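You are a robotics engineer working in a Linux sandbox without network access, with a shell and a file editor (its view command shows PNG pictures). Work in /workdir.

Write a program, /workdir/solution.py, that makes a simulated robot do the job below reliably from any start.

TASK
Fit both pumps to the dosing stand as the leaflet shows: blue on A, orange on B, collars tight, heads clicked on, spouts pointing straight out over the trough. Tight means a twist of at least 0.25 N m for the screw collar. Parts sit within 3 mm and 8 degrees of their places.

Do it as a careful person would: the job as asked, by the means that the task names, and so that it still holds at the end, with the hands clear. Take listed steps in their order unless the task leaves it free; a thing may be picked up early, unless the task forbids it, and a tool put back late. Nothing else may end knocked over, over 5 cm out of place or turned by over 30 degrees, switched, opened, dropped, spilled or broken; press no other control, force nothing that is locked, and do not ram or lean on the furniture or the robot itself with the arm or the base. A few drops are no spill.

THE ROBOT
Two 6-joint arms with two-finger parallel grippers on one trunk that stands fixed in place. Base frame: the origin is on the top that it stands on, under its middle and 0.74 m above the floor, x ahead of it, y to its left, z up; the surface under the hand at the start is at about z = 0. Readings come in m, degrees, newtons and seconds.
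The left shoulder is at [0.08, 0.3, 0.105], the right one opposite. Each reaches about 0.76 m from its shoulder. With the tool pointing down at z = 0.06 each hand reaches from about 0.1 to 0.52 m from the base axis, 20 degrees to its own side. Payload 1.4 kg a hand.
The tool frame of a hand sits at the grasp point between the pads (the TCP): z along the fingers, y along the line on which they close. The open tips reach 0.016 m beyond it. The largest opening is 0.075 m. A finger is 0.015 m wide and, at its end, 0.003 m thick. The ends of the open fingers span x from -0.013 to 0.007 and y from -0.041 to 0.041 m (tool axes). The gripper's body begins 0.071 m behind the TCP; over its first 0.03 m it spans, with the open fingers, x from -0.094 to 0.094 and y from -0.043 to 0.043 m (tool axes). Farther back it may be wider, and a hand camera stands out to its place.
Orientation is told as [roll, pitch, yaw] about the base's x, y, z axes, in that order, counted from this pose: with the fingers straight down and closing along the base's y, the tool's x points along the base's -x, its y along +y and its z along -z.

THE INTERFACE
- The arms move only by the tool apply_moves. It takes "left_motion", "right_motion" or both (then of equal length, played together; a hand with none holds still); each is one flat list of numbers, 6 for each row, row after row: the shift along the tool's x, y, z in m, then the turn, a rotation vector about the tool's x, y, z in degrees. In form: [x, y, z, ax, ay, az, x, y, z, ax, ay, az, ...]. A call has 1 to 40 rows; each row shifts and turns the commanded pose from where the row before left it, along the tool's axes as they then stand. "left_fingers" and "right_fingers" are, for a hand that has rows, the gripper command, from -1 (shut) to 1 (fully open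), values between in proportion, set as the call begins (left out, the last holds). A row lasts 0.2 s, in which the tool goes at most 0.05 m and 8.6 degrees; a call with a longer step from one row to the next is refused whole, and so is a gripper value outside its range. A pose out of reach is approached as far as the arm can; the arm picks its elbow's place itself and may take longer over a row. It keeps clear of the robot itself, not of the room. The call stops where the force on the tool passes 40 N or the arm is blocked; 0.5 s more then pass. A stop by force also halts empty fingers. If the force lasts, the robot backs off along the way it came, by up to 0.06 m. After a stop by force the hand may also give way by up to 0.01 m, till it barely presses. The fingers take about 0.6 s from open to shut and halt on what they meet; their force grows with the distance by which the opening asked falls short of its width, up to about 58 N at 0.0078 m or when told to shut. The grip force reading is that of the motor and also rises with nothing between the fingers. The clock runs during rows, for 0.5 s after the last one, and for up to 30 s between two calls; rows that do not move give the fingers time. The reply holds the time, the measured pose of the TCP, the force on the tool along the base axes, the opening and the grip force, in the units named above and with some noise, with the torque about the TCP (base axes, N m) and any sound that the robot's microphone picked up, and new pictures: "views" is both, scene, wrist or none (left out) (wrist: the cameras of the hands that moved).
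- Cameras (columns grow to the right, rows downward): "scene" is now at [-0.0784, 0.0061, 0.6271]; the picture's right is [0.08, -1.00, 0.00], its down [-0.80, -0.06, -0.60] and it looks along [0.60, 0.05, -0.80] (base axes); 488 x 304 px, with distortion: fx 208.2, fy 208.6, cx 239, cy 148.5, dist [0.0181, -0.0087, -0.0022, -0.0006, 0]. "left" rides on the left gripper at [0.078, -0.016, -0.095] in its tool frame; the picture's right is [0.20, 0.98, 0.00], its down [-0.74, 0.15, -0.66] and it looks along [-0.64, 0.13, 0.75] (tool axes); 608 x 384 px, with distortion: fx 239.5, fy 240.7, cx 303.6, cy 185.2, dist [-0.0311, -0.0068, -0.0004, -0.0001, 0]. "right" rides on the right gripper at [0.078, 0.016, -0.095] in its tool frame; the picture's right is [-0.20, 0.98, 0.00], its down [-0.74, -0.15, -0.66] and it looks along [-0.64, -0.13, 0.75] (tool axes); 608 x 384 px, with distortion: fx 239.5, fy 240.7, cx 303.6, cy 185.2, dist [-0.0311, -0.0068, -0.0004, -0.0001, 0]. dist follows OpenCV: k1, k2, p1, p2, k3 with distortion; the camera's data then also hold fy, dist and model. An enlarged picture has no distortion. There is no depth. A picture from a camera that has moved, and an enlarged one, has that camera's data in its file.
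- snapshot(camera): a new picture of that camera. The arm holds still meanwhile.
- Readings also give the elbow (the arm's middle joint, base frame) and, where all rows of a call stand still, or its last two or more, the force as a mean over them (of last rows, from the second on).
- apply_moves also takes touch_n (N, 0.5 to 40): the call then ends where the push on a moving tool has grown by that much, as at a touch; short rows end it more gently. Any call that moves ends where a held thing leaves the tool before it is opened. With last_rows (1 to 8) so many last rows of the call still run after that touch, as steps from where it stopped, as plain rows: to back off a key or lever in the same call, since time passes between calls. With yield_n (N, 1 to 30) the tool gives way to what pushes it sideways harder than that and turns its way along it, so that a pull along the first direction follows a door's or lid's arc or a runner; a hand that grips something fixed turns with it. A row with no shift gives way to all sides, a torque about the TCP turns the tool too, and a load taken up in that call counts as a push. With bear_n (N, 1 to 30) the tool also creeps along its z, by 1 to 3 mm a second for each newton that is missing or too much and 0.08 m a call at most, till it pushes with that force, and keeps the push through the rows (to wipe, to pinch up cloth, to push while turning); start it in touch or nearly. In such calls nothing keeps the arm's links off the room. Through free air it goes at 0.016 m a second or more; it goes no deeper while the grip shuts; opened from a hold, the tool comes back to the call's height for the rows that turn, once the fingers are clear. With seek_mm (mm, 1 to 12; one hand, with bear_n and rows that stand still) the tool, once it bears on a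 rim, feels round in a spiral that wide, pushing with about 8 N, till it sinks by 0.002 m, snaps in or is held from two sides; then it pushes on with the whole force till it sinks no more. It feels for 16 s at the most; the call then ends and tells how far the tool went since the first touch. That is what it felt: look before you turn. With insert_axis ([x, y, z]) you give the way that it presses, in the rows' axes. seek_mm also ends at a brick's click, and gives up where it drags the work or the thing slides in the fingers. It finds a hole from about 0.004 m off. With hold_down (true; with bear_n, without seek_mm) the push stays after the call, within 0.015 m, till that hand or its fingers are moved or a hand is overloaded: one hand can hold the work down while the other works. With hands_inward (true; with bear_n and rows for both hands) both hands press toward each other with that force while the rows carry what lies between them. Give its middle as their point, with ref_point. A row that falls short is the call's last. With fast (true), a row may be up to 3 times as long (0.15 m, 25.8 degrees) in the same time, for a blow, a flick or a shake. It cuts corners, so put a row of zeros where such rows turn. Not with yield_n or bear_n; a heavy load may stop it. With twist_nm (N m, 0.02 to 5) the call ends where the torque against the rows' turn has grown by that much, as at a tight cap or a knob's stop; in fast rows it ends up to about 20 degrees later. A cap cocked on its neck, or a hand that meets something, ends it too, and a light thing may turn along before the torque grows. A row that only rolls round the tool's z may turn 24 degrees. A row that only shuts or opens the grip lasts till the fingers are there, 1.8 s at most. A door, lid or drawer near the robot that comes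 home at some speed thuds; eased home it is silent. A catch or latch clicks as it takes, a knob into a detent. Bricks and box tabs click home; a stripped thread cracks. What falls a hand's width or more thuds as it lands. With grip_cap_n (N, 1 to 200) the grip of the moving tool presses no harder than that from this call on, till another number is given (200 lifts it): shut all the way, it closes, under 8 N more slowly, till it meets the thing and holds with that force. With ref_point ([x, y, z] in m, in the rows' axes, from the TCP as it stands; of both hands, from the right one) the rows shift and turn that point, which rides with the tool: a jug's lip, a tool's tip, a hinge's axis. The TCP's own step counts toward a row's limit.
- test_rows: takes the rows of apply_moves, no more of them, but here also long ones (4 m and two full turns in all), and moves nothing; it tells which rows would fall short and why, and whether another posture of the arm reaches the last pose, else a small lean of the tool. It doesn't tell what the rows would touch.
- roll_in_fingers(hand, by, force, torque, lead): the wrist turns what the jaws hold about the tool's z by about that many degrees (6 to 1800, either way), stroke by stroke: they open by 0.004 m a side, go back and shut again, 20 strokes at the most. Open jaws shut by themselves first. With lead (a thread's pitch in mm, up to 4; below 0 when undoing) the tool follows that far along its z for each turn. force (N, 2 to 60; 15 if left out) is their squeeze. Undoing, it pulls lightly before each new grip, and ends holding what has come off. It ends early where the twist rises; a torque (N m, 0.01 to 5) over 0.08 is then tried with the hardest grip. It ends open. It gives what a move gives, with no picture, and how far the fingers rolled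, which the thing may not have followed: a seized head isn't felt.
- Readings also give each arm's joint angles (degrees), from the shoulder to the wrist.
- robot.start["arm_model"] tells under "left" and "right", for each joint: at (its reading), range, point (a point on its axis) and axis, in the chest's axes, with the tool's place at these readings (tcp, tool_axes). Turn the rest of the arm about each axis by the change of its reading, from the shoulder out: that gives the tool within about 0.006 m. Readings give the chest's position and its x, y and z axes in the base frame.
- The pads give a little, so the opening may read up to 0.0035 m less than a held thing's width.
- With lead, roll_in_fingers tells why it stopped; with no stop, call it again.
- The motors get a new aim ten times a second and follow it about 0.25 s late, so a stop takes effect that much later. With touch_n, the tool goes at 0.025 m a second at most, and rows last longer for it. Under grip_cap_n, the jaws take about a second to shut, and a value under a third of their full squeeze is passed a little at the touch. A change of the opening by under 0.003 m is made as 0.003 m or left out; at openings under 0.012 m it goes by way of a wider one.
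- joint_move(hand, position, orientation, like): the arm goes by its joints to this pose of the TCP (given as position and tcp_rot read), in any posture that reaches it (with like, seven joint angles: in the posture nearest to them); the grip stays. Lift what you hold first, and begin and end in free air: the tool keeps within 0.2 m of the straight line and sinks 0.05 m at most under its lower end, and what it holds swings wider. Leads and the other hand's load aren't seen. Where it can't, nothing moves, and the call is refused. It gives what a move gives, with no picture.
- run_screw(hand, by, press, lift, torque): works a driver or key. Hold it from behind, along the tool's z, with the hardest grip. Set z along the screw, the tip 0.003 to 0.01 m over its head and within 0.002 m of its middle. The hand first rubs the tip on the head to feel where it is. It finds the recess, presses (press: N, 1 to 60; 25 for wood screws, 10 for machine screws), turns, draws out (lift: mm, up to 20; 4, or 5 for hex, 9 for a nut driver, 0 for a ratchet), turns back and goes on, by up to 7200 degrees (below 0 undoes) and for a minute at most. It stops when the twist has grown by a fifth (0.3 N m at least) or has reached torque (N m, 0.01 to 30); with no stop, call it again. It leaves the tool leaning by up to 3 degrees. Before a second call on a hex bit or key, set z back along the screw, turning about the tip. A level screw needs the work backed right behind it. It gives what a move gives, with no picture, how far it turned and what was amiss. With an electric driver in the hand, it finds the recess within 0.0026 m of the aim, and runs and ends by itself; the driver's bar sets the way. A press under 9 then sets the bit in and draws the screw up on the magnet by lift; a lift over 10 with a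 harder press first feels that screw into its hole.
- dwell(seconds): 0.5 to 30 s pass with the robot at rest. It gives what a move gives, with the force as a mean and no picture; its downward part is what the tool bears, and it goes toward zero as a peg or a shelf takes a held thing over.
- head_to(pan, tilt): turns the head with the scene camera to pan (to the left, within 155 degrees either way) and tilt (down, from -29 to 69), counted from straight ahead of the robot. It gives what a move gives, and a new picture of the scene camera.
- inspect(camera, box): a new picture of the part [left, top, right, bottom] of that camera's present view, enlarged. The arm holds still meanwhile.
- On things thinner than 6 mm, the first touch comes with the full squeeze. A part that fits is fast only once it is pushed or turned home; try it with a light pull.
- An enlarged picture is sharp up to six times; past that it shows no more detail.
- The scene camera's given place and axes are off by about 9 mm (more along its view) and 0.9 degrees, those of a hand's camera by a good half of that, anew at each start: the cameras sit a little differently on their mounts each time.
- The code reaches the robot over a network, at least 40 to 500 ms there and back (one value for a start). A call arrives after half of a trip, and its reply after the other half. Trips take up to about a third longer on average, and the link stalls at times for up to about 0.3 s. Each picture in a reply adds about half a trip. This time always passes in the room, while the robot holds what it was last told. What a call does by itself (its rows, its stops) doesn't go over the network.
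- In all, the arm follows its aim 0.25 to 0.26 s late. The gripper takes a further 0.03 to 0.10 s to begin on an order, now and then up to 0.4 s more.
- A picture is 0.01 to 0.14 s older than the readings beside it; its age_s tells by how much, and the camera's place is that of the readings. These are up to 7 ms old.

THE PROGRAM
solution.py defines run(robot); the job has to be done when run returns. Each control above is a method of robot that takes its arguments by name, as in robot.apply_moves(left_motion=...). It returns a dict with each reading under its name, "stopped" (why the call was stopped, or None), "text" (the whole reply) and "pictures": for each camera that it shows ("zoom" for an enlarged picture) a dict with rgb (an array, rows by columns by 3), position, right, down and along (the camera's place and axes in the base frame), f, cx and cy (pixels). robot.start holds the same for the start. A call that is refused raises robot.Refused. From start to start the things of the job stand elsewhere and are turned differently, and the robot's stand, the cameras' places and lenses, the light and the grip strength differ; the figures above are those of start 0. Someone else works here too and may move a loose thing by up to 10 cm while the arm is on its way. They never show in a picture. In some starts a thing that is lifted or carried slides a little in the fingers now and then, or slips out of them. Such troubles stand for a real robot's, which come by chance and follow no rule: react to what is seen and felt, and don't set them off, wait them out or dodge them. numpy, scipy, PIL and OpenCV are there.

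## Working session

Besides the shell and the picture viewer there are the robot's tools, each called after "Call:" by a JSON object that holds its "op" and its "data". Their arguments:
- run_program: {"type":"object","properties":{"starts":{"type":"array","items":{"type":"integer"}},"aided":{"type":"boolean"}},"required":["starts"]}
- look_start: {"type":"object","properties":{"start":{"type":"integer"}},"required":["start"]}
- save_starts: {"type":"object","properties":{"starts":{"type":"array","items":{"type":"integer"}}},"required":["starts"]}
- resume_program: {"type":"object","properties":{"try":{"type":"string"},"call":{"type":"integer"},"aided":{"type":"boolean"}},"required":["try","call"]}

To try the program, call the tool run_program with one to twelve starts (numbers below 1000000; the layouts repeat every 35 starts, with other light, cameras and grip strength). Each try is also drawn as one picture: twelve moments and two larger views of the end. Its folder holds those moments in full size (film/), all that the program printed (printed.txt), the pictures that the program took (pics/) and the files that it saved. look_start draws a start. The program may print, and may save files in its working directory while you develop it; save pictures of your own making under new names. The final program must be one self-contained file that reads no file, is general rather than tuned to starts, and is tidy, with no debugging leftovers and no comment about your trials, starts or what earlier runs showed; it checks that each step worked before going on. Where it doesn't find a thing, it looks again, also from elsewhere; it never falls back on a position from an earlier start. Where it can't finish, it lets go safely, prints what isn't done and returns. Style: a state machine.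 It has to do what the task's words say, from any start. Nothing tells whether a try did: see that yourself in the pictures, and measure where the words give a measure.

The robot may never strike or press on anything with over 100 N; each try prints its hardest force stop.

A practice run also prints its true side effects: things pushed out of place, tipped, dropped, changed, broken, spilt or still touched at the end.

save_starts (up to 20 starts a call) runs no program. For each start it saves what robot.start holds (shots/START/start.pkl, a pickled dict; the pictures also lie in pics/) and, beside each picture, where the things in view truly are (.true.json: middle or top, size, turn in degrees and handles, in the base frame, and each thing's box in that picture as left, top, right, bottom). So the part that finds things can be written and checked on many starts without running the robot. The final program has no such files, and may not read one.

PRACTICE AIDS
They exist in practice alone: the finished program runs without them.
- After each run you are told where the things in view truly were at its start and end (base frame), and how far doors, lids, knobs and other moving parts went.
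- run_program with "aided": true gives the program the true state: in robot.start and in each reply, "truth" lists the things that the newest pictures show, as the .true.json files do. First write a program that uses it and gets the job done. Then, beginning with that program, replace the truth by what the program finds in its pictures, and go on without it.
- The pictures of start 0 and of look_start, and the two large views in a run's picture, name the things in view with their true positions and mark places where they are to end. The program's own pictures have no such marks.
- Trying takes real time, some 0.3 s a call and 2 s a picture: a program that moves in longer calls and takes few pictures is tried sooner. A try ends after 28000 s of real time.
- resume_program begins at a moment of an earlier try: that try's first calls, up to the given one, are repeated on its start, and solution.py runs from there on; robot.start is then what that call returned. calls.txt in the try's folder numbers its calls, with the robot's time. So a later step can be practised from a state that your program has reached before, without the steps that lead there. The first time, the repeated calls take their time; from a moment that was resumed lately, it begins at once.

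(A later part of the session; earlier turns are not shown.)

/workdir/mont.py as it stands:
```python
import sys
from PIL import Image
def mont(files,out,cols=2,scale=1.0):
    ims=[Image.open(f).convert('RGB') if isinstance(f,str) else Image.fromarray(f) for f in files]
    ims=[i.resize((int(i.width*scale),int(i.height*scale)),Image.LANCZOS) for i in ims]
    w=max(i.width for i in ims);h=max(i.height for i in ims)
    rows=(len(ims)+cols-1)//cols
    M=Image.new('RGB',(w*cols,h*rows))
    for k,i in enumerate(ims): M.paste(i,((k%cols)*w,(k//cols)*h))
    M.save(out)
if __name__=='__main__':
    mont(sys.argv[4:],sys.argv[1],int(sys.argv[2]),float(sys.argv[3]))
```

```bash
cd /workdir && cat src/25_models.py src/27_robot_model.py off.py x6.py dev.py
```

```text
# ---------------------------------------------------------------- the things of the job (sizes in mm)

BOARD_TOP = 8 * MM
NECKS = {BLUE: np.array([-56.1, 30.1, 114]) * MM, ORANGE: np.array([64.0, 30.1, 114]) * MM}
TO_TROUGH = -EY


class Kind:
    """A kind of thing: its mesh, the blocks that enclose it, and how it may come to lie.

    Each rest is a rotation, the number of headings worth trying with it, and how unusual it is.
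    A part's z is its axis, pointing up when it is fitted.
    """

    def __init__(self, name, paint, shape, blocks, rests=()):
        self.name, self.paint, self.shape, self.blocks, self.rests = name, paint, shape, blocks, rests
        self.round = name in ('barrel', 'collar', 'ring')
        self.anchor = shape.points[shape.paints[:, 0] == paint].mean(0)
        self.height = shape.corners[:, 2].max()
        self.cloud = shape.points[np.unique(np.rint(shape.points / (6 * MM)), axis=0, return_index=True)[1]]


def tipped(axis, degrees):
    return turn(axis * degrees * DEG)


def stand_kind():
    quarter = np.linspace(0, np.pi / 2, 5)
    wall = ([(9.1 * (1 - np.sin(a)), 15.3 - 9.2 * np.cos(a)) for a in quarter]
            + [(9.1 * (1 - np.cos(a)), 89.0 + 9.2 * np.sin(a)) for a in quarter])
    lofts = [(slab(120, 74.8, 0, [(0, 0), (0, 5.1)]), BLACK),
             (slab(104, 28, 0, [(0, 5), (0, 15)], (0, -41, 0)), UNSEEN)]
    blocks = [Block(120, 75, 0, 0, 6), Block(107, 30, 0, 0, 18, (0, -41, 0))]
    for paint, half in ((BLUE, 52.5), (ORANGE, 37.5)):
        at = NECKS[paint] / MM * (1, 1, 0)
        lofts += [(slab(half, 37.5, 9.2, wall, at), [UNSEEN] * 5 + [WHITE] * 6),
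                  (lathe([(17.9, 98), (17.9, 113.9), (12.3, 113.9), (12.3, 98)], at), WHITE)]
        blocks += [Block(half, 37.5, 9, 0, 98, at), drum(18.5, 90, 114, at)]
    return Kind('stand', BLACK, Shape(lofts, 2.5), blocks)


def board_kind(side):
    tube, peg = (45 * side, 50, 0), (-45 * side, 60, 0)
    lofts = [(slab(94.4, 99.7, 0, [(0, 0), (0, 7)]), GREY),
             (lathe([(16.3, 7), (16.3, 110), (12.3, 110), (12.3, 8), (0, 8)], tube), GREY),
             (lathe([(3.7, 7), (3.7, 14), (0, 14)], peg), GREY)]
    return Kind('board', GREY, Shape(lofts, 2.5),
                [Block(95, 100, 0, -20, 8), drum(16.5, 0, 110, tube), drum(4, 0, 15, peg)])


def leaflet_kind():
    slope, middle = tipped(EX, 60.3), (0, -19.5, 133.4)
    sheet = slab(211, 151.2, 0, [(0, -1), (0, 0)]) @ slope.T + middle
    return Kind('leaflet', WHITE, Shape([(sheet, WHITE)], 4), [Block(211, 152, 0, -40, 0, middle, slope)])


def barrel_kind(paint):
    profile = [(0, -96.6), (3.75, -96.6), (3.75, -52), (4.8, -52), (11.5, -40), (11.5, 0), (16.4, 0), (16.4, 3.2),
               (7.44, 3.2), (7.44, 49.8), (4.5, 49.8), (4.5, 58.8), (0, 58.8)]
    shape = Shape([(lathe(profile), [WHITE] * 5 + [paint] * 5 + [WHITE] * 2)])
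    return Kind('barrel', paint, shape,
                [drum(4, -97, -50), drum(11.5, -48, 0), drum(16.5, 0, 3), drum(7.5, 0, 50), drum(4.6, 50, 59.5)],
                [(tipped(EY, 84), 48, 0), (np.eye(3), 1, 0.03)])


def collar_kind():
    profile = [(8.35, 17.8), (19, 17.8), (19, 0.5), (23.6, 0.5), (23.6, 19.5), (8.35, 19.5), (8.35, 17.8), (8.4, 17.8)]
    return Kind('collar', BLACK, Shape([(lathe(profile), BLACK)], 1.2), [drum(24, 0, 20)],
                [(np.eye(3), 1, 0), (tipped(EY, 17), 8, 0), (tipped(EY, 180), 1, 0.04), (tipped(EY, 90), 24, 0.1)])


def ring_kind(paint, height):
    profile = [(8.3, height / 2), (8.3, 0), (12.2, 0), (12.97, 0.8), (12.97, height - 0.8), (12.2, height),
               (8.3, height), (8.3, height / 2)]
    return Kind('ring', paint, Shape([(lathe(profile), paint)], 1.0), [drum(13, 0, height)],
                [(np.eye(3), 1, 0), (tipped(EY, 30), 12, 0.02), (tipped(EY, 90), 25, 0.01)])


def head_kind(paint):
    profile = [(0, 9), (5.2, 9), (5.2, 0.2), (14.75, 0.2), (14.75, 21.3), (17.3, 23), (17.85, 24.7), (17.5, 26),
               (15.5, 27), (0, 27)]
    spout = pipe([(13, 17.8, 4.6), (63, 15.9, 4.6), (66, 13.8, 4.5), (68.6, 4.5, 4.5)])
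    return Kind('head', paint, Shape([(lathe(profile), paint), (spout, paint)], 1.2),
                [drum(15, 0, 22), drum(18, 22, 27), drum(4.7, 10, 70, (0, 0, 18.3), tipped(EY, 92.3)),
                 drum(4.7, 4, 15, (68, 0, 0))],
                [(np.eye(3), 48, 0), (tipped(EX, 83), 48, 0.02), (tipped(EX, -83), 48, 0.02),
                 (tipped(EX, 180), 48, 0.05)])
# ---------------------------------------------------------------- the robot's build

SIDES = {'left': 1, 'right': -1}
WIDEST = 75 * MM
TOOL_DOWN = frame(np.diag([-1.0, 1.0, -1.0]))
JOINT_LOW = np.array([-148, -88, 2, -88, -88, -118]) * DEG
JOINT_HIGH = np.array([148, 118, 175, 88, 88, 118]) * DEG
JOINT_AXES = np.array([EZ, EY, EY, EY, EX, EZ])
JOINT_STIFFNESS = np.array([80, 80, 80, 40, 10, 10])
# How far friction holds each joint back: when idle, and for each N m that it bears.
JOINT_FRICTION = np.array([(0.12, 0.18, 0.23, 0.24, 0.21, 0.2), (0, 0.05, 0.03, 0.04, 0.03, 0)]) * DEG
SHOULDER, UPPER_ARM, FOREARM, WRIST_DROP = (0.02, 0.105), 0.264, (-0.06, 0.245), 0.074
LINKS = [shift(), shift(SHOULDER[0], 0, SHOULDER[1]), shift(z=UPPER_ARM),
         shift(FOREARM[0], 0, FOREARM[1]) @ spin(EY, -np.pi), shift(z=-WRIST_DROP), shift()]
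WRIST_TO_TOOL = shift(-0.044, 0, -0.1663) @ TOOL_DOWN
MASSES = [(1.5, 1, (0, 0, 0.13)), (1.0, 2, (-0.05, 0, 0.12)), (0.5, 3, (0.04, 0, -0.05)), (0.4, 4, (0, 0, 0)),
          (0.7, 5, (0, 0, -0.08))]


def link_poses(joints):
    """The six links and the tool, seen from the arm's foot, for one posture or a stack of them."""
    poses = [np.eye(4)]
    for link, axis, angle in zip(LINKS, JOINT_AXES, np.moveaxis(joints, -1, 0)):
        poses.append(poses[-1] @ link @ spin(axis, angle))
    return np.array(poses[1:] + [poses[-1] @ WRIST_TO_TOOL])


def solve_joints(tool):
    """The posture for a pose of the tool, seen from the arm's foot; out of reach, the elbow gets no number."""
    wrist = tool @ inverse(WRIST_TO_TOOL)
    x, y, z = np.moveaxis(wrist[..., :3, 3], -1, 0)
    swing = np.arctan2(y, x)
    rest = spin(EZ, -swing) @ wrist
    pitch = np.arctan2(rest[..., 0, 2], rest[..., 2, 2])
    out = np.hypot(x, y) - SHOULDER[0] + WRIST_DROP * np.sin(pitch)
    up = z - SHOULDER[1] + WRIST_DROP * np.cos(pitch)
    forearm = np.hypot(*FOREARM)
    cosine = (out ** 2 + up ** 2 - UPPER_ARM ** 2 - forearm ** 2) / (2 * UPPER_ARM * forearm)
    bend = np.arccos(np.where(np.abs(cosine) <= 1, cosine, np.nan))
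    shoulder = np.arctan2(out, up) - np.arctan2(forearm * np.sin(bend), UPPER_ARM + forearm * cosine)
    elbow = bend - np.arctan2(*FOREARM)
    return np.stack([swing, shoulder, elbow, pitch + np.pi - shoulder - elbow,
                     -np.arcsin(np.clip(rest[..., 1, 2], -1, 1)), np.arctan2(rest[..., 1, 0], rest[..., 1, 1])], -1)


def joint_slopes(links):
    """How the tool twists, in its own axes, with each joint."""
    return np.array([transfer(link)[:, 3:] @ axis for link, axis in zip(inverse(links[-1]) @ links, JOINT_AXES)]).T


def joint_room(joints):
    """How far the joint that is nearest to its limit is from it."""
    return np.nan_to_num(np.minimum(joints - JOINT_LOW, JOINT_HIGH - joints).min(-1), nan=-1.0)


def weight_torques(joints):
    """The torque that the arm's own weight puts on each joint."""
    poses = link_poses(joints)
    torques = np.zeros(joints.shape)
    for mass, link, middle in MASSES:
        for k in range(1, link + 1):
            lever = poses[link][..., :3, :] @ (*middle, 1.0) - poses[k][..., :3, 3]
            axis = poses[k][..., :3, :3] @ JOINT_AXES[k]
            torques[..., k] += 9.8 * mass * (axis[..., 1] * lever[..., 0] - axis[..., 0] * lever[..., 1])
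    return torques


def tool_pose(position, azimuth, lean):
    """The tool pointing down, then leant so that it points toward that azimuth with its camera below it."""
    return frame(origin=position) @ spin(EZ, azimuth) @ spin(EY, -np.asarray(lean)) @ TOOL_DOWN


# Sections of a finger, with the jaws shut: z, back and front x, inner and outer y.
FINGER_SECTIONS = np.array([(-66, -60, 7, 3.5, 25), (-47.2, -59.3, 7, 2.4, 21.2), (-12.3, -28, 7, 0.2, 6.8),
                            (16, -6, 5.5, 0, 2.9)])


def finger_kind(side):
    rings = [[(front, outer * side, z), (back, outer * side, z), (back, inner * side, z),
              (front, inner * side, z)][::side] for z, back, front, inner, outer in FINGER_SECTIONS]
    return Kind('finger', BLACK, Shape([(capped(np.array(rings)), [UNSEEN, UNSEEN, BLACK, BLACK, BLACK])], 0.7), [])


def casing(*slabs):
    return Shape([(rings, UNSEEN) for rings in slabs], 50)


def finger_balls():
    """Balls (x, y, z, radius) that fill the finger on the side of positive y."""
    balls = []
    for z in (14.6, 10, 4, -3, -11, -19, -28, -38, -48, -58):
        back, front, inner, outer = (np.interp(z, FINGER_SECTIONS[:, 0], column) for column in FINGER_SECTIONS.T[1:])
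        radius = (outer - inner) / 2
        back = -96 if z < -50 else back
        count = 2 + int((front - back - 2 * radius) / (6 + radius))
        balls += [(x, inner + radius, z, radius) for x in np.linspace(back + radius * 0.8, front - radius * 0.8, count)]
    return np.array(balls) * MM


FINGER_BALLS = finger_balls()
HAND_BALLS = np.vstack([grid([-78, -55, -31, -8], [-30, 0, 30], [-78], [21]),
                        grid([-44], [0], [-110, -140, -170, -200], [41]),
                        grid([20, 38, 56], [-10], [-106], [12]), [(85, -17, -103, 21)]]) * MM
LINK_BALLS = {2: grid([-60], [0], [70, 115, 160, 205, 245], [42]) * MM,
              3: np.array([(25, 0, -35, 42), (45, 0, -74, 42)]) * MM}
PALM = casing(slab(52, 60, 0, [(0, -92), (0, -58)], (-44, 0, 0)))
HAND_CASING = casing(slab(38, 38, 0, [(0, -215), (0, -90)], (-44, 0, 0)),
                     slab(52, 32, 0, [(0, -118), (0, -88)], (48, 0, 0)))
LINK_CASINGS = {0: casing(slab(48, 58, 0, [(0, 0), (0, 145)], (10, 0, 0))),
                1: casing(slab(38, 42, 0, [(0, 0), (0, 225)]), slab(45, 62, 0, [(0, 220), (0, 310)])),
                2: casing(slab(40, 45, 0, [(0, -20), (0, 285)], (-55, 0, 0))),
                3: casing(slab(60, 42, 0, [(0, -112), (0, 35)], (25, 0, 0)))}
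FOOTING = casing(*[slab(40, 106, 0, [(0, 0), (0, 8)], (60, y, 0)) for y in (-300, 300)],
                 slab(56, 56, 50, [(0, 0), (0, 20)]), slab(32, 24, 0, [(0, 0), (0, 200)], (-10, 0, 0)))
FOOTING_BLOCKS = [drum(56, 0, 25), Block(70, 35, 30, 0, 700, (-35, 0, 0)),
                  *[block for y in (-300, 300) for block in (Block(36, 101, 0, 0, 8, (60, y, 0)),
                                                             drum(65, 0, 150, (60, y, 0)))]]


def jaw_balls(opening):
    finger = FINGER_BALLS + (0, opening / 2, 0, 0)
    return np.vstack([finger, finger * (1, -1, 1, 1)])
from dbg import *
import lib,pickle,glob,time,sys
class Up(pickle.Unpickler):
    def persistent_load(s,i): return None if i=='robot' else getattr(lib,i)
def job(run,start,k=''):
    return Up(open(sorted(glob.glob(f'/workdir/runs/{run}_start{start}/k{k}*.pkl'))[0],'rb')).load()
def lean(p): return np.arctan2(-p.tool[2,0],-p.tool[2,2])/DEG
import json,re
from PIL import Image
def pic(run,start,n):
    d=f'/workdir/runs/{run}_start{start}/'
    calls=[int(l.split()[0]) for l in open(d+'calls.txt') if l.split()[-1] in('inspect','snapshot','head_to')]
    fs=sorted(glob.glob(d+'pics/*[a-z].json'),key=lambda f:int(f.split('/')[-1].split('_')[0])); fs=[f for f in fs if 'true' not in f and '/000_' not in f]
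    assert len(fs)==len(calls),(len(fs),len(calls)); f=fs[calls.index(n)]
    d=json.load(open(f)); d['rgb']=np.array(Image.open(f[:-4]+'png').convert('RGB')); return d
def upgrade(j):
    sc=j.scene
    if hasattr(sc.room,'places'): sc.room.estimates=sc.room.places
    j.planner=Planner(sc)
    for p in (0,1): sc.rings[p].kind=ring_kind(p,RING_HEIGHTS[p]); sc.barrels[p].kind=barrel_kind(p); sc.heads[p].kind=head_kind(p)
    sc.stand.kind=stand_kind()
    return j
def chain(j,step,part,maxn=4):
    "offline: plans until direct"
    o=[]; pl=j.planner
    for _ in range(maxn):
        se=pl.seatings(part,step); d=pl.direct(part,postures_of(part),se)
        c,p,h,r=(np.inf,None,None,None) if d and d.cost<=5 else pl.aside(part,pl.picks(part),se)
        if d and d.cost<=c+2: return o+[f'D {d.arm.name[0]} {d.cost:.1f} l{lean(d):.0f}'],True
        if p is None: return o+['NONE'],False
        o.append(f'A {p.arm.name[0]} {p.cost:.1f}/{c:.1f} x{p.grips.middle[0,3]*1000:.0f}z{p.grips.middle[2,3]*1000:.0f} l{lean(p):.0f} tilt{np.degrees(length(turn_of(inverse(h)@r))):.0f} up{r[2,2]:.1f}')
        part.local=r
    return o,False
from off import *
from multiprocessing import Pool
def f(a):
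    s,seed=a; j=upgrade(job('017',s)); sc=j.scene; rng=np.random.default_rng(seed)
    for step in j.steps[:-1]:
        p=[c for c in step.choices if c.parent is sc.room][0]; p.put(step.base,step.local,spread_of(1,1)); p.known=True
    step=j.steps[-1]; part=step.choices[0]; part.known=True
    while seed:
        R=turn(EZ*rng.uniform(0,7))@part.kind.rests[rng.integers(1,3) if seed<100 else 3][0]; P=frame(R,(rng.uniform(.17,.45),rng.uniform(-.4,.4),0))
        pts=carry(P,part.kind.cloud); g=sc.ground(pts); P[2,3]=g.max()-pts[:,2].min(); part.local=P
        if np.ptp(g)==0 and sc.clearance(pts*(1,1,0)+(0,0,g.max()+0.02),0.0,[part]).min()>0.017: break
    t=time.process_time(); o,ok=chain(j,step,part)
    return f'{a} {part.pose[:2,3]} {ok} {time.process_time()-t:.0f}s '+' > '.join(o)
if __name__=='__main__':
    for o in Pool(2).map(f,[(5,0),(15,0)]+[(s,k+1) for k,s in enumerate([0,1,3,5,9,15,18]*2)]+[(0,100),(3,101)]): print(o)
# ---- development harness
import sys,os,time,pickle,io,json,glob,traceback
sys.path.insert(0,'/workdir')
np.set_printoptions(precision=1,suppress=True,linewidth=200)
CFG=json.load(open('/workdir/cfg.json'))
LOG=open('log.txt','w')
def log(*a): LOG.write(' '.join(map(str,a))+'\n'); LOG.flush()
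T0=time.time()
U=np.array([MM]*3+[DEG]*3)
class Tap:
    def __init__(s,robot): s._r=robot; s.start=robot.start; s.Refused=robot.Refused; s.n=0; s.t=0; s.truth={}; s.last=robot.start
    def __getattr__(s,n):
        fn=getattr(s._r,n)
        def g(**k):
            if time.time()-T0>CFG.get('wall',2400): raise TimeoutError('wall cap')
            r=fn(**k); s.n+=1; s.t=r.get('time_s',s.t); s.last=r
            if r.get('truth'): s.truth=r['truth']
            extra=[l for l in r['text'].split('\n') if not l.startswith(('left_','right_','time_s','chest','head pan','left joints','right joints','stops so far'))] if n not in('inspect','snapshot') else []
            if extra or r['stopped']: log(f'   [{s.n}] {n}',{a:b for a,b in k.items() if 'motion' not in a},' | '.join(extra).replace('; the commanded pose is now the measured one',''))
            return r
        return g
def overlay(view,bodies,others=()):
    im=cv2.resize(np.clip(view.rgb,0,255).astype(np.uint8),None,fx=1.5,fy=1.5,interpolation=cv2.INTER_CUBIC)
    for k,(sh,P) in enumerate(bodies):
        e=Edges(view,sh,P,[b for j,b in enumerate(bodies) if j!=k]+list(others))
        for u,o in zip(e.pixels,e.outline):
            x,y=np.rint((u+0.5)*1.5-0.5).astype(int); cv2.circle(im,(int(x),int(y)),1,(0,255,0) if o else (255,0,255),-1)
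    return im
_refine=Scene.refine
def refine(self,view,things):
    rel=lambda:{t:inverse(view.pose)@t.pose for t in things}
    a=rel(); v=_refine(self,view,things); b=rel(); n=self.camera.robot.n
    bad=[t.name for t in v if not v[t]]
    big=[f'{t.name}{twist_of(inverse(a[t])@b[t])[:5]/U[:5]}' for t in v if v[t] and (length(twist_of(inverse(a[t])@b[t])[:5]/U[:5])>2.5 and t is getattr(JOB,'part',None) or t.parent is not self.room and t.name!='finger' and length(twist_of(inverse(a[t])@b[t])[:5]/U[:5])>1)]
    log(f'   [{n}] see {view.camera.name} f{view.focal[0]:.0f} ok {len(v)-len(bad)}',*(['MISS',bad] if bad else []),*big)
    C=inverse(view.pose)
    cv2.imwrite(f'o{n:03d}.jpg',overlay(view,[(t.kind.shape,C@t.pose) for t in things],[(s,C@p) for s,p in self.bodies(view.camera,things)])[...,::-1])
    return v
Scene.refine=refine
JOB=None
_print=print
def print(*a):
    _print(*a); log('PRINT',*a)
    if isinstance(sys.exc_info()[1],ValueError): log(traceback.format_exc())
_settle=Arm.settle
def settle(self,pose,tolerance=0.8*MM,point=np.zeros(3)):
    n=self.robot.n
    try: _settle(self,pose,tolerance,point)
    finally:
        if self.robot.n-n>3: log(f'   [{self.robot.n}] settle x{self.robot.n-n} tol {tolerance*1000:.1f}',(carry(self.tool.pose,point)-carry(pose,point))*1000,'F',self.force)
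Arm.settle=settle
_retrace=Scene.retrace
def retrace(self,view,thing):
    a=thing.pose; r=_retrace(self,view,thing)
    if r: log('      retraced',thing.name,twist_of(inverse(a)@thing.pose)/U)
    return r
Scene.retrace=retrace
_drive=Arm.drive; _command=Arm.command; MOVES=open('moves.pkl','wb')
def command(self,postures,**k): self._cmd=np.array(postures); return _command(self,postures,**k)
def drive(self,postures,free=True,**k):
    q=self.joints; r=_drive(self,postures,free,**k)
    if free: pickle.dump((self.name,self.robot.n,q,np.array(postures),self._cmd,self.joints),MOVES); MOVES.flush()
    return r
Arm.drive=drive; Arm.command=command
_glide=Arm.glide
def glide(self,pose,stride=12*MM,free=True):
    _glide(self,pose,stride,free)
    if not free: log(f'   [{self.robot.n}] felt miss',(self.tool.pose[:3,3]-pose[:3,3])*1000,where(JOB))
Arm.glide=glide
_send=Arm.send
def send(self,aims,opening=None,**k):
    r=_send(self,aims,opening,**k)
    if JOB and JOB.state.__name__=='tighten': log(f'   [{self.robot.n}] Mz {self.moment[2]:.2f}')
    if JOB and JOB.state.__name__=='press': log(f'   [{self.robot.n}] push',where(JOB))
    return r
Arm.send=send
class Pk(pickle.Pickler):
    def persistent_id(s,o):
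        if isinstance(o,Tap): return 'robot'
        if isinstance(o,type) and globals().get(o.__name__) is o and o.__module__==Job.__module__: return o.__name__
class Up(pickle.Unpickler):
    def persistent_load(s,i): return s.robot if i=='robot' else globals()[i]
def where(job):
    o=''
    if job.step and job.part and job.part.parent is not job.scene.room: o+=f' part-seat {job.misfit()/U}'
    if job.arm: o+=f' w {job.arm.opening*1000:.1f} F {job.arm.force}'
    return o
def run(robot):
    global JOB
    robot=Tap(robot); t0=time.time()
    if robot.start['time_s']>0:
        start=os.getcwd().split('start')[-1].split('_')[0]
        f=glob.glob(f"/workdir/runs/{CFG['from']}_start{start}/k{CFG['call']:03d}_*.pkl")
        f=max(f,key=os.path.getmtime) if 'state' not in CFG else [x for x in f if CFG['state'] in x][0]
        u=Up(open(f,'rb')); u.robot=robot; job=u.load(); robot.n=CFG['call']
        for a in job.scene.arms: a.take_in(robot.start)
    else: job=Job(robot)
    JOB=job
    if CFG.get('patch'): exec(open('/workdir/'+CFG['patch']).read(),globals())
    try:
      while job.state:
        name=job.state.__name__
        log(f'[{robot.n}] t={robot.t:.0f} cpu={time.process_time():.0f} {name.upper()} {job.step}'+where(job))
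        if name=='approach' and job.plan: p=job.plan; log('   plan',p.arm.name,'cost %.1f'%p.cost,'at',p.grips.middle[:3,3]*1000,'lean %.0f'%(np.arctan2(-p.tool[2,0],-p.tool[2,2])/DEG))
        if name in CFG.get('keep',[]) or name.startswith('fit'):
            with open(f'k{robot.n:03d}_{name}.pkl','wb') as f: Pk(f).dump(job)
        if f'{name} {job.step}'.startswith(CFG.get('stop','#')): break
        job.advance()
    except Exception as e:
        log(traceback.format_exc()); print('CRASH',repr(e))
    log('end',robot.n,robot.t,'wall %.0f'%(time.time()-t0))
```

```bash
cd /workdir && ./sm.sh 021; ls runs/021_start8/k* | head -30; cat sm.sh lg.sh; ls runs/021_start8/pics | head -20
```

```text
== 1 end 574 932.8 wall 1504 settles 15 asides 1
== 10 end 545 930.7 wall 1475 settles 7 asides 0
  374 blue ring: miss: blue ring
== 11 end 528 953.3 wall 1471 settles 7 asides 1
== 15 end 559 897.0 wall 1412 settles 8 asides 1
== 4 end 725 1489.4 wall 2012 settles 22 asides 1
  42 blue barrel: stopped in row 6 (left hand): the held thing left the tool; the commanded pose is now the measured one
  171 blue collar: miss: collar
  300    [300] apply_moves {} left hand out of reach, approached as far as the arm can: row 2 (row 2: the arm would meet the robot
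  300 orange collar: something holds the left hand back
  316 orange collar: something holds the left hand back
  332 orange collar: something holds the left hand back
  348 orange collar: something holds the left hand back
  537 orange ring: something holds the left hand back
== 5 end 652 1004.9 wall 1617 settles 10 asides 4
  470 orange ring: it sticks on its way down
== 8 end 444 723.4 wall 1131 settles 4 asides 0
  345 blue ring: neither hand can take it
  354 blue ring: neither hand can take it
  362 blue ring: neither hand can take it
  370 blue ring: neither hand can take it
  378 blue ring: neither hand can take it
  386 blue ring: neither hand can take it
  394 blue ring: neither hand can take it
  402 blue ring: neither hand can take it
  410 blue ring: neither hand can take it
  418 blue ring: neither hand can take it
  426 blue ring: neither hand can take it
  434 blue ring: neither hand can take it
  442 blue ring: neither hand can take it
  442 PRINT Not done: the ring of the blue pump, the ring of the orange pump, the head of the blue pump, the head of the orange pu
runs/021_start8/k027_choose.pkl
runs/021_start8/k045_fit_barrel.pkl
runs/021_start8/k063_choose.pkl
runs/021_start8/k078_fit_barrel.pkl
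runs/021_start8/k112_choose.pkl
runs/021_start8/k128_fit_collar.pkl
runs/021_start8/k229_choose.pkl
runs/021_start8/k244_fit_collar.pkl
runs/021_start8/k345_choose.pkl
runs/021_start8/k345_recover.pkl
runs/021_start8/k354_choose.pkl
runs/021_start8/k354_recover.pkl
runs/021_start8/k362_choose.pkl
runs/021_start8/k362_recover.pkl
runs/021_start8/k370_choose.pkl
runs/021_start8/k370_recover.pkl
runs/021_start8/k378_choose.pkl
runs/021_start8/k378_recover.pkl
runs/021_start8/k386_choose.pkl
runs/021_start8/k386_recover.pkl
runs/021_start8/k394_choose.pkl
runs/021_start8/k394_recover.pkl
runs/021_start8/k402_choose.pkl
runs/021_start8/k402_recover.pkl
runs/021_start8/k410_choose.pkl
runs/021_start8/k410_recover.pkl
runs/021_start8/k418_choose.pkl
runs/021_start8/k418_recover.pkl
runs/021_start8/k426_choose.pkl
runs/021_start8/k426_recover.pkl
#!/bin/bash
# sm.sh run : setbacks and ends
for d in /workdir/runs/$1_start*; do echo "== ${d##*start} $(tail -1 $d/log.txt) settles $(grep -c 'settle x' $d/log.txt) asides $(grep -c SET_ASIDE $d/log.txt)"; awk '{ if (match($0,/\[[0-9]+\]/)) n=substr($0,RSTART+1,RLENGTH-2)+0; if(/PRINT/&&!/Both pumps/||/heard/&&!/snap/||/out of reach/&&!/PRINT/) print "  " n, $0 }' $d/log.txt | sed 's/PRINT Setback with the \([a-z]*\) of the \([a-z]*\) pump/\2 \1/; s/not found where expected/miss/' | cut -c1-${2:-130} | head -${3:-14}; done
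#!/bin/bash
# lg.sh run start from to : log lines between calls, without plain looks
awk -v a=$3 -v b=$4 '{ if (match($0,/\[[0-9]+\]/)) n=substr($0,RSTART+1,RLENGTH-2)+0; if(n>=a&&n<=b) print }' /workdir/runs/$1_start$2/log.txt | grep -v "see .* ok [0-9]*$" | sed 's/ cpu=[0-9]*//; s/ the \([a-z]*\) of the \([a-z]*\) pump/ \2 \1/; s/  */ /g; s/\[ /[/g; s/part-seat/ps/' | cut -c1-${5:-150}
000_left.json
000_left.png
000_right.json
000_right.png
000_scene.json
000_scene.png
001_scene.json
001_scene.png
008_scene.json
008_scene.png
009_zoom.json
009_zoom.png
011_zoom.json
011_zoom.png
012_zoom.json
012_zoom.png
013_zoom.json
013_zoom.png
014_zoom.json
014_zoom.png
```

```bash
cd /workdir && ls runs/021_start8/*.png runs/021_start8/o35*.jpg runs/021_start8/film | head -30; ./lg.sh 021 4 280 352 170
```

```text
runs/021_start8/film.png
runs/021_start8/o350.jpg
runs/021_start8/o353.jpg
runs/021_start8/o354.jpg
runs/021_start8/o357.jpg
runs/021_start8/o358.jpg

runs/021_start8/film:
00_0s.png
01_70s.png
02_208s.png
03_420s.png
04_674s.png
05_687s.png
06_695s.png
07_704s.png
08_708s.png
09_713s.png
10_719s.png
11_723s.png
 [280] apply_moves {'twist_nm': 0.25} stopped in row 6 (left hand): the torque grew by the amount asked
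[280] t=628 TIGHTEN blue collar ps [0.2 -0.1 0. -0.5 0.8 0. ] w 46.6 F [-1.5 2. 0. ]
 [281] Mz 0.25
 [282] Mz 0.34
 [283] Mz 0.53
 [284] Mz 0.74
 [285] Mz 0.05
 [286] Mz -0.01
 [287] Mz 0.00
 [287] felt miss [-0.5 -0.4 -1.5] ps [0.2 -0.1 0. -0.5 0.8 0. ] w 57.4 F [-3.7 5.4 -5.1]
 [288] see left f668 ok 4 blue barrel[0.1 -1.9 -0. -0.1 -0. ] collar[-0. -1.8 -0.4 0. -0.2]
 [289] see scene f1230 ok 6 orange barrel[-1. -0.2 0.1 0. 0. ] collar[-1.3 -0.2 -0. 0.2 -0.2]
[289] t=639 CHOOSE blue collar ps [0.1 -0. -0.3 -0.2 0.5 0. ] w 57.4 F [-3.7 5.4 -5.1]
[289] t=639 SEARCH orange collar ps [0.4 -121.4 -2.5 0.5 -0.3 0. ] w 57.4 F [-3.7 5.4 -5.1]
 [292] see right f240 ok 11 blue barrel[0.6 0.8 -0.2 0.1 -0.1] orange barrel[-0.2 0.1 -1.3 0.1 -0.1] collar[0.6 0.8 -0.4 -0. -0.1]
[293] t=655 CHOOSE orange collar ps [0.7 -120.8 -1.2 0.4 -0.2 0. ] w 57.6 F [2.5 0.5 2.6]
[293] t=655 APPROACH orange collar w 57.6 F [2.5 0.5 2.6]
 plan left cost 0.3 at [0. 0. 15.] lean 24
[299] t=678 GRASP orange collar w 57.4 F [2.2 -3. 2.9]
 [300] apply_moves {} left hand out of reach, approached as far as the arm can: row 2 (row 2: the arm would meet the robot's body; short by 0.009 m and 0.0 degrees)
PRINT Setback with orange collar: something holds the left hand back
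[302] t=682 RECOVER orange collar w 57.4 F [-0.2 -0.8 2.1]
 [305] felt miss [0.2 -1.4 14.4] w 67.4 F [-0.2 1.3 -2.9]
[305] t=687 REVIEW orange collar w 67.4 F [-0.2 1.3 -2.9]
[312] t=696 CHOOSE orange collar w 67.4 F [0.1 -2.9 -2.5]
[312] t=696 APPROACH orange collar w 67.4 F [0.1 -2.9 -2.5]
 plan left cost 0.4 at [0. 0. 15.] lean 32
 [315] see left f240 ok 7 collar[0.3 -1.2 0.6 0.2 0.1]
PRINT Setback with orange collar: something holds the left hand back
[319] t=718 RECOVER orange collar w 57.4 F [-1. -1.7 2.4]
[321] t=721 REVIEW orange collar w 67.4 F [1.1 2.2 -1.4]
[328] t=730 CHOOSE orange collar w 67.4 F [0. -2.6 -1.6]
[328] t=730 APPROACH orange collar w 67.4 F [0. -2.6 -1.6]
 plan left cost 0.5 at [0. 0. 15.] lean 32
 [331] see left f240 ok 6 blue barrel[-0.2 2.2 0.8 -0.1 0.1] collar[-0.3 2. 0.6 -0. 0.3]
PRINT Setback with orange collar: something holds the left hand back
[335] t=751 RECOVER orange collar w 57.4 F [1.6 -0.7 0.5]
[337] t=754 REVIEW orange collar w 67.4 F [-1.1 0. -2.2]
[344] t=763 CHOOSE orange collar w 67.4 F [-0.4 -2.5 -2.4]
[344] t=763 APPROACH orange collar w 67.4 F [-0.4 -2.5 -2.4]
 plan left cost 0.7 at [0. 0. 15.] lean 24
 [347] see left f240 ok 5 collar[-0.2 1.9 -0.1 -0. 0.2]
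PRINT Setback with orange collar: something holds the left hand back
[351] t=783 RECOVER orange collar w 57.4 F [2.1 0. 2. ]
```

```bash
cd /workdir && rm -f v/a.png; python3 mont.py v/a.png 2 1 runs/021_start8/o353.jpg runs/021_start8/o350.jpg runs/021_start4/o315.jpg runs/021_start4/o312.jpg; cat mv.py; python3 mv.py 021 4 295 350; ./lg.sh 021 4 352 375 170
```

```text
from off import *
def moves(run,s):
    f=open(f'/workdir/runs/{run}_start{s}/moves.pkl','rb'); L=[]
    try:
        while 1: L.append(pickle.load(f))
    except EOFError: return L
if __name__=='__main__':
  for a,n,q0,t,c,q1 in moves(sys.argv[1],sys.argv[2]):
    if int(sys.argv[3])<=n<=int(sys.argv[4]): print(a[0],n,len(t),'step',(t[-1]-q0)/DEG,'lead',(c[-1]-t[-1])/DEG,'err',(q1-t[-1])/DEG)
  print(t[-1]/DEG)
r 295 24 step [-85.39  14.14  -4.39  -6.33  -7.44 -14.68] lead [-0.14  0.4  -0.4  -0.29 -0.21 -0.25] err [ 0.3   0.31  0.13 -0.2  -0.03  0.1 ]
l 296 37 step [-126.48  -27.85   50.83  -34.24   21.89   26.98] lead [-0.12 -0.23  0.45 -0.24  0.25  0.19] err [-0.22 -0.53  0.02  0.43 -0.02 -0.06]
l 299 2 step [ 0.92  0.51  4.84 -5.66 -0.41 -0.36] lead [ 0.18  0.36  0.47 -0.35 -0.26 -0.13] err [-0.21  0.62 -0.32  0.22  0.13 -0.18]
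l 300 3 step [ 0.71  1.15  5.57 -7.4  -0.4  -0.3 ] lead [ 0.23  0.18  0.52 -0.42 -0.28 -0.03] err [-0.29 -1.12 -3.47  4.85  0.36  0.09]
l 301 2 step [ 0.3   1.11  3.47 -4.85 -0.37 -0.1 ] lead [ 0.26  0.42  0.73 -0.48 -0.42  0.01] err [-0.11 -0.71 -3.57  4.99  0.11  0.04]
l 302 2 step [ 0.11  0.71  3.57 -4.99 -0.11 -0.04] lead [ 0.26  0.59  0.93 -0.58 -0.45  0.21] err [-0.08 -0.58 -3.58  5.43  0.11  0.02]
l 307 36 step [124.82  27.33 -40.82  22.32 -21.95 -25.29] lead [ 0.14  0.46 -0.39  0.2  -0.28 -0.17] err [-0.66  1.01 -6.    4.66  0.42  0.3 ]
l 314 40 step [-135.84  -21.5    55.36  -26.75   43.18   78.74] lead [-0.11 -0.26  0.44 -0.24  0.27  0.18] err [-0.77  0.38 -4.44  5.03  0.55  0.95]
l 317 4 step [  0.55   1.28   8.12 -10.5   -0.49  -1.24] lead [ 0.38  0.13  0.74 -0.46 -0.5  -0.39] err [ 0.23 -0.71 -3.41  4.32  0.11 -0.64]
l 318 2 step [-0.25  0.73  3.41 -4.31 -0.1   0.65] lead [ 0.04  0.45  1.02 -0.76 -0.53  0.24] err [ 0.04 -0.38 -3.15  3.94  0.07 -0.49]
l 319 2 step [-0.04  0.38  3.15 -3.94 -0.07  0.49] lead [ 0.02  0.57  1.23 -0.98 -0.54  0.43] err [ 0.1   0.14 -3.09  4.17  0.02  0.53]
l 323 39 step [136.55  18.65 -46.59  19.35 -43.62 -79.11] lead [ 0.12  0.45 -0.39  0.19 -0.28 -0.17] err [-0.8   0.96 -5.53  4.34  0.33  0.65]
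l 330 34 step [-99.04 -19.71  49.32 -19.14 -27.3  -94.98] lead [-0.09 -0.31  0.46 -0.25 -0.28 -0.2 ] err [ 0.08 -0.01 -3.91  3.79  0.52  0.17]
l 333 4 step [-0.98  1.43  7.55 -9.15 -0.23  0.27] lead [-0.15  0.27  0.81 -0.62 -0.5   0.07] err [-0.57 -0.24 -3.47  3.73  0.45  0.48]
l 334 2 step [ 0.61  0.29  3.45 -3.74 -0.45 -0.51] lead [ 0.3   0.38  1.09 -0.93 -0.67 -0.46] err [-0.12  0.09 -3.4   3.65  0.15 -0.24]
l 335 2 step [ 0.12 -0.08  3.4  -3.65 -0.15  0.24] lead [ 0.33 -0.23  1.31 -1.15 -0.68 -0.02] err [-0.32 -0.34 -3.    3.01  0.2   0.38]
l 339 34 step [100.67  17.44 -40.86  13.33  26.77  93.71] lead [ 0.15  0.44 -0.35  0.16  0.23  0.14] err [-0.63  0.94 -4.6   3.51  0.29  0.44]
l 346 33 step [-110.28  -27.01   52.82  -27.47  -14.75  -62.89] lead [-0.1  -0.26  0.48 -0.29 -0.28 -0.18] err [ 0.49  0.29 -3.84  3.89 -0.04 -0.19]
l 349 3 step [-0.6   1.29  7.67 -9.31  0.25  0.19] lead [-0.32  0.07  0.85 -0.66  0.27  0.22] err [ 0.03 -0.38 -3.36  4.13  0.32  0.04]
l 350 2 step [ 0.01  0.41  3.34 -4.13 -0.34 -0.08] lead [-0.2   0.26  1.16 -0.97 -0.4  -0.11] err [-0.22 -0.03 -2.96  3.42  0.1   0.01]
[-70.54  -8.24  94.06  72.49  -1.37   4.19]
[353] t=786 REVIEW orange collar w 67.4 F [-1. 1.2 -2.2]
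[360] t=794 CHOOSE orange collar w 67.4 F [0.9 -2.4 -2.8]
[360] t=794 APPROACH orange collar w 67.4 F [0.9 -2.4 -2.8]
 plan right cost 0.7 at [0. 0. 15.] lean 32
 [364] see right f240 ok 6 collar[2.6 -1.6 0.1 -0.2 -0.3]
[367] t=816 GRASP orange collar w 57.6 F [-0.6 1.7 0.8]
[370] t=820 LIFT orange collar ps [222.7 -63.7 -94.9 -13.1 5.5 -113.4] w 47.0 F [-1.7 0.4 2.6]
 [371] felt miss [0.7 -0.5 -4. ] ps [221.8 -64.4 -53.9 -13.1 5.6 -113.5] w 47.0 F [-0.2 -0.9 -2.3]
 [372] see right f628 ok 1 collar[-0.8 -0.7 -0.3 0.4 -0.1]
[372] t=822 CARRY orange collar ps [221.9 -63.9 -53.5 -13.3 5.3 -113.5] w 47.0 F [-0.2 -0.9 -2.3]
[375] t=828 FIT_COLLAR orange collar ps [-0.4 2. 81.4 0.6 0. 0.3] w 47.0 F [2.2 2.3 3.1]
```

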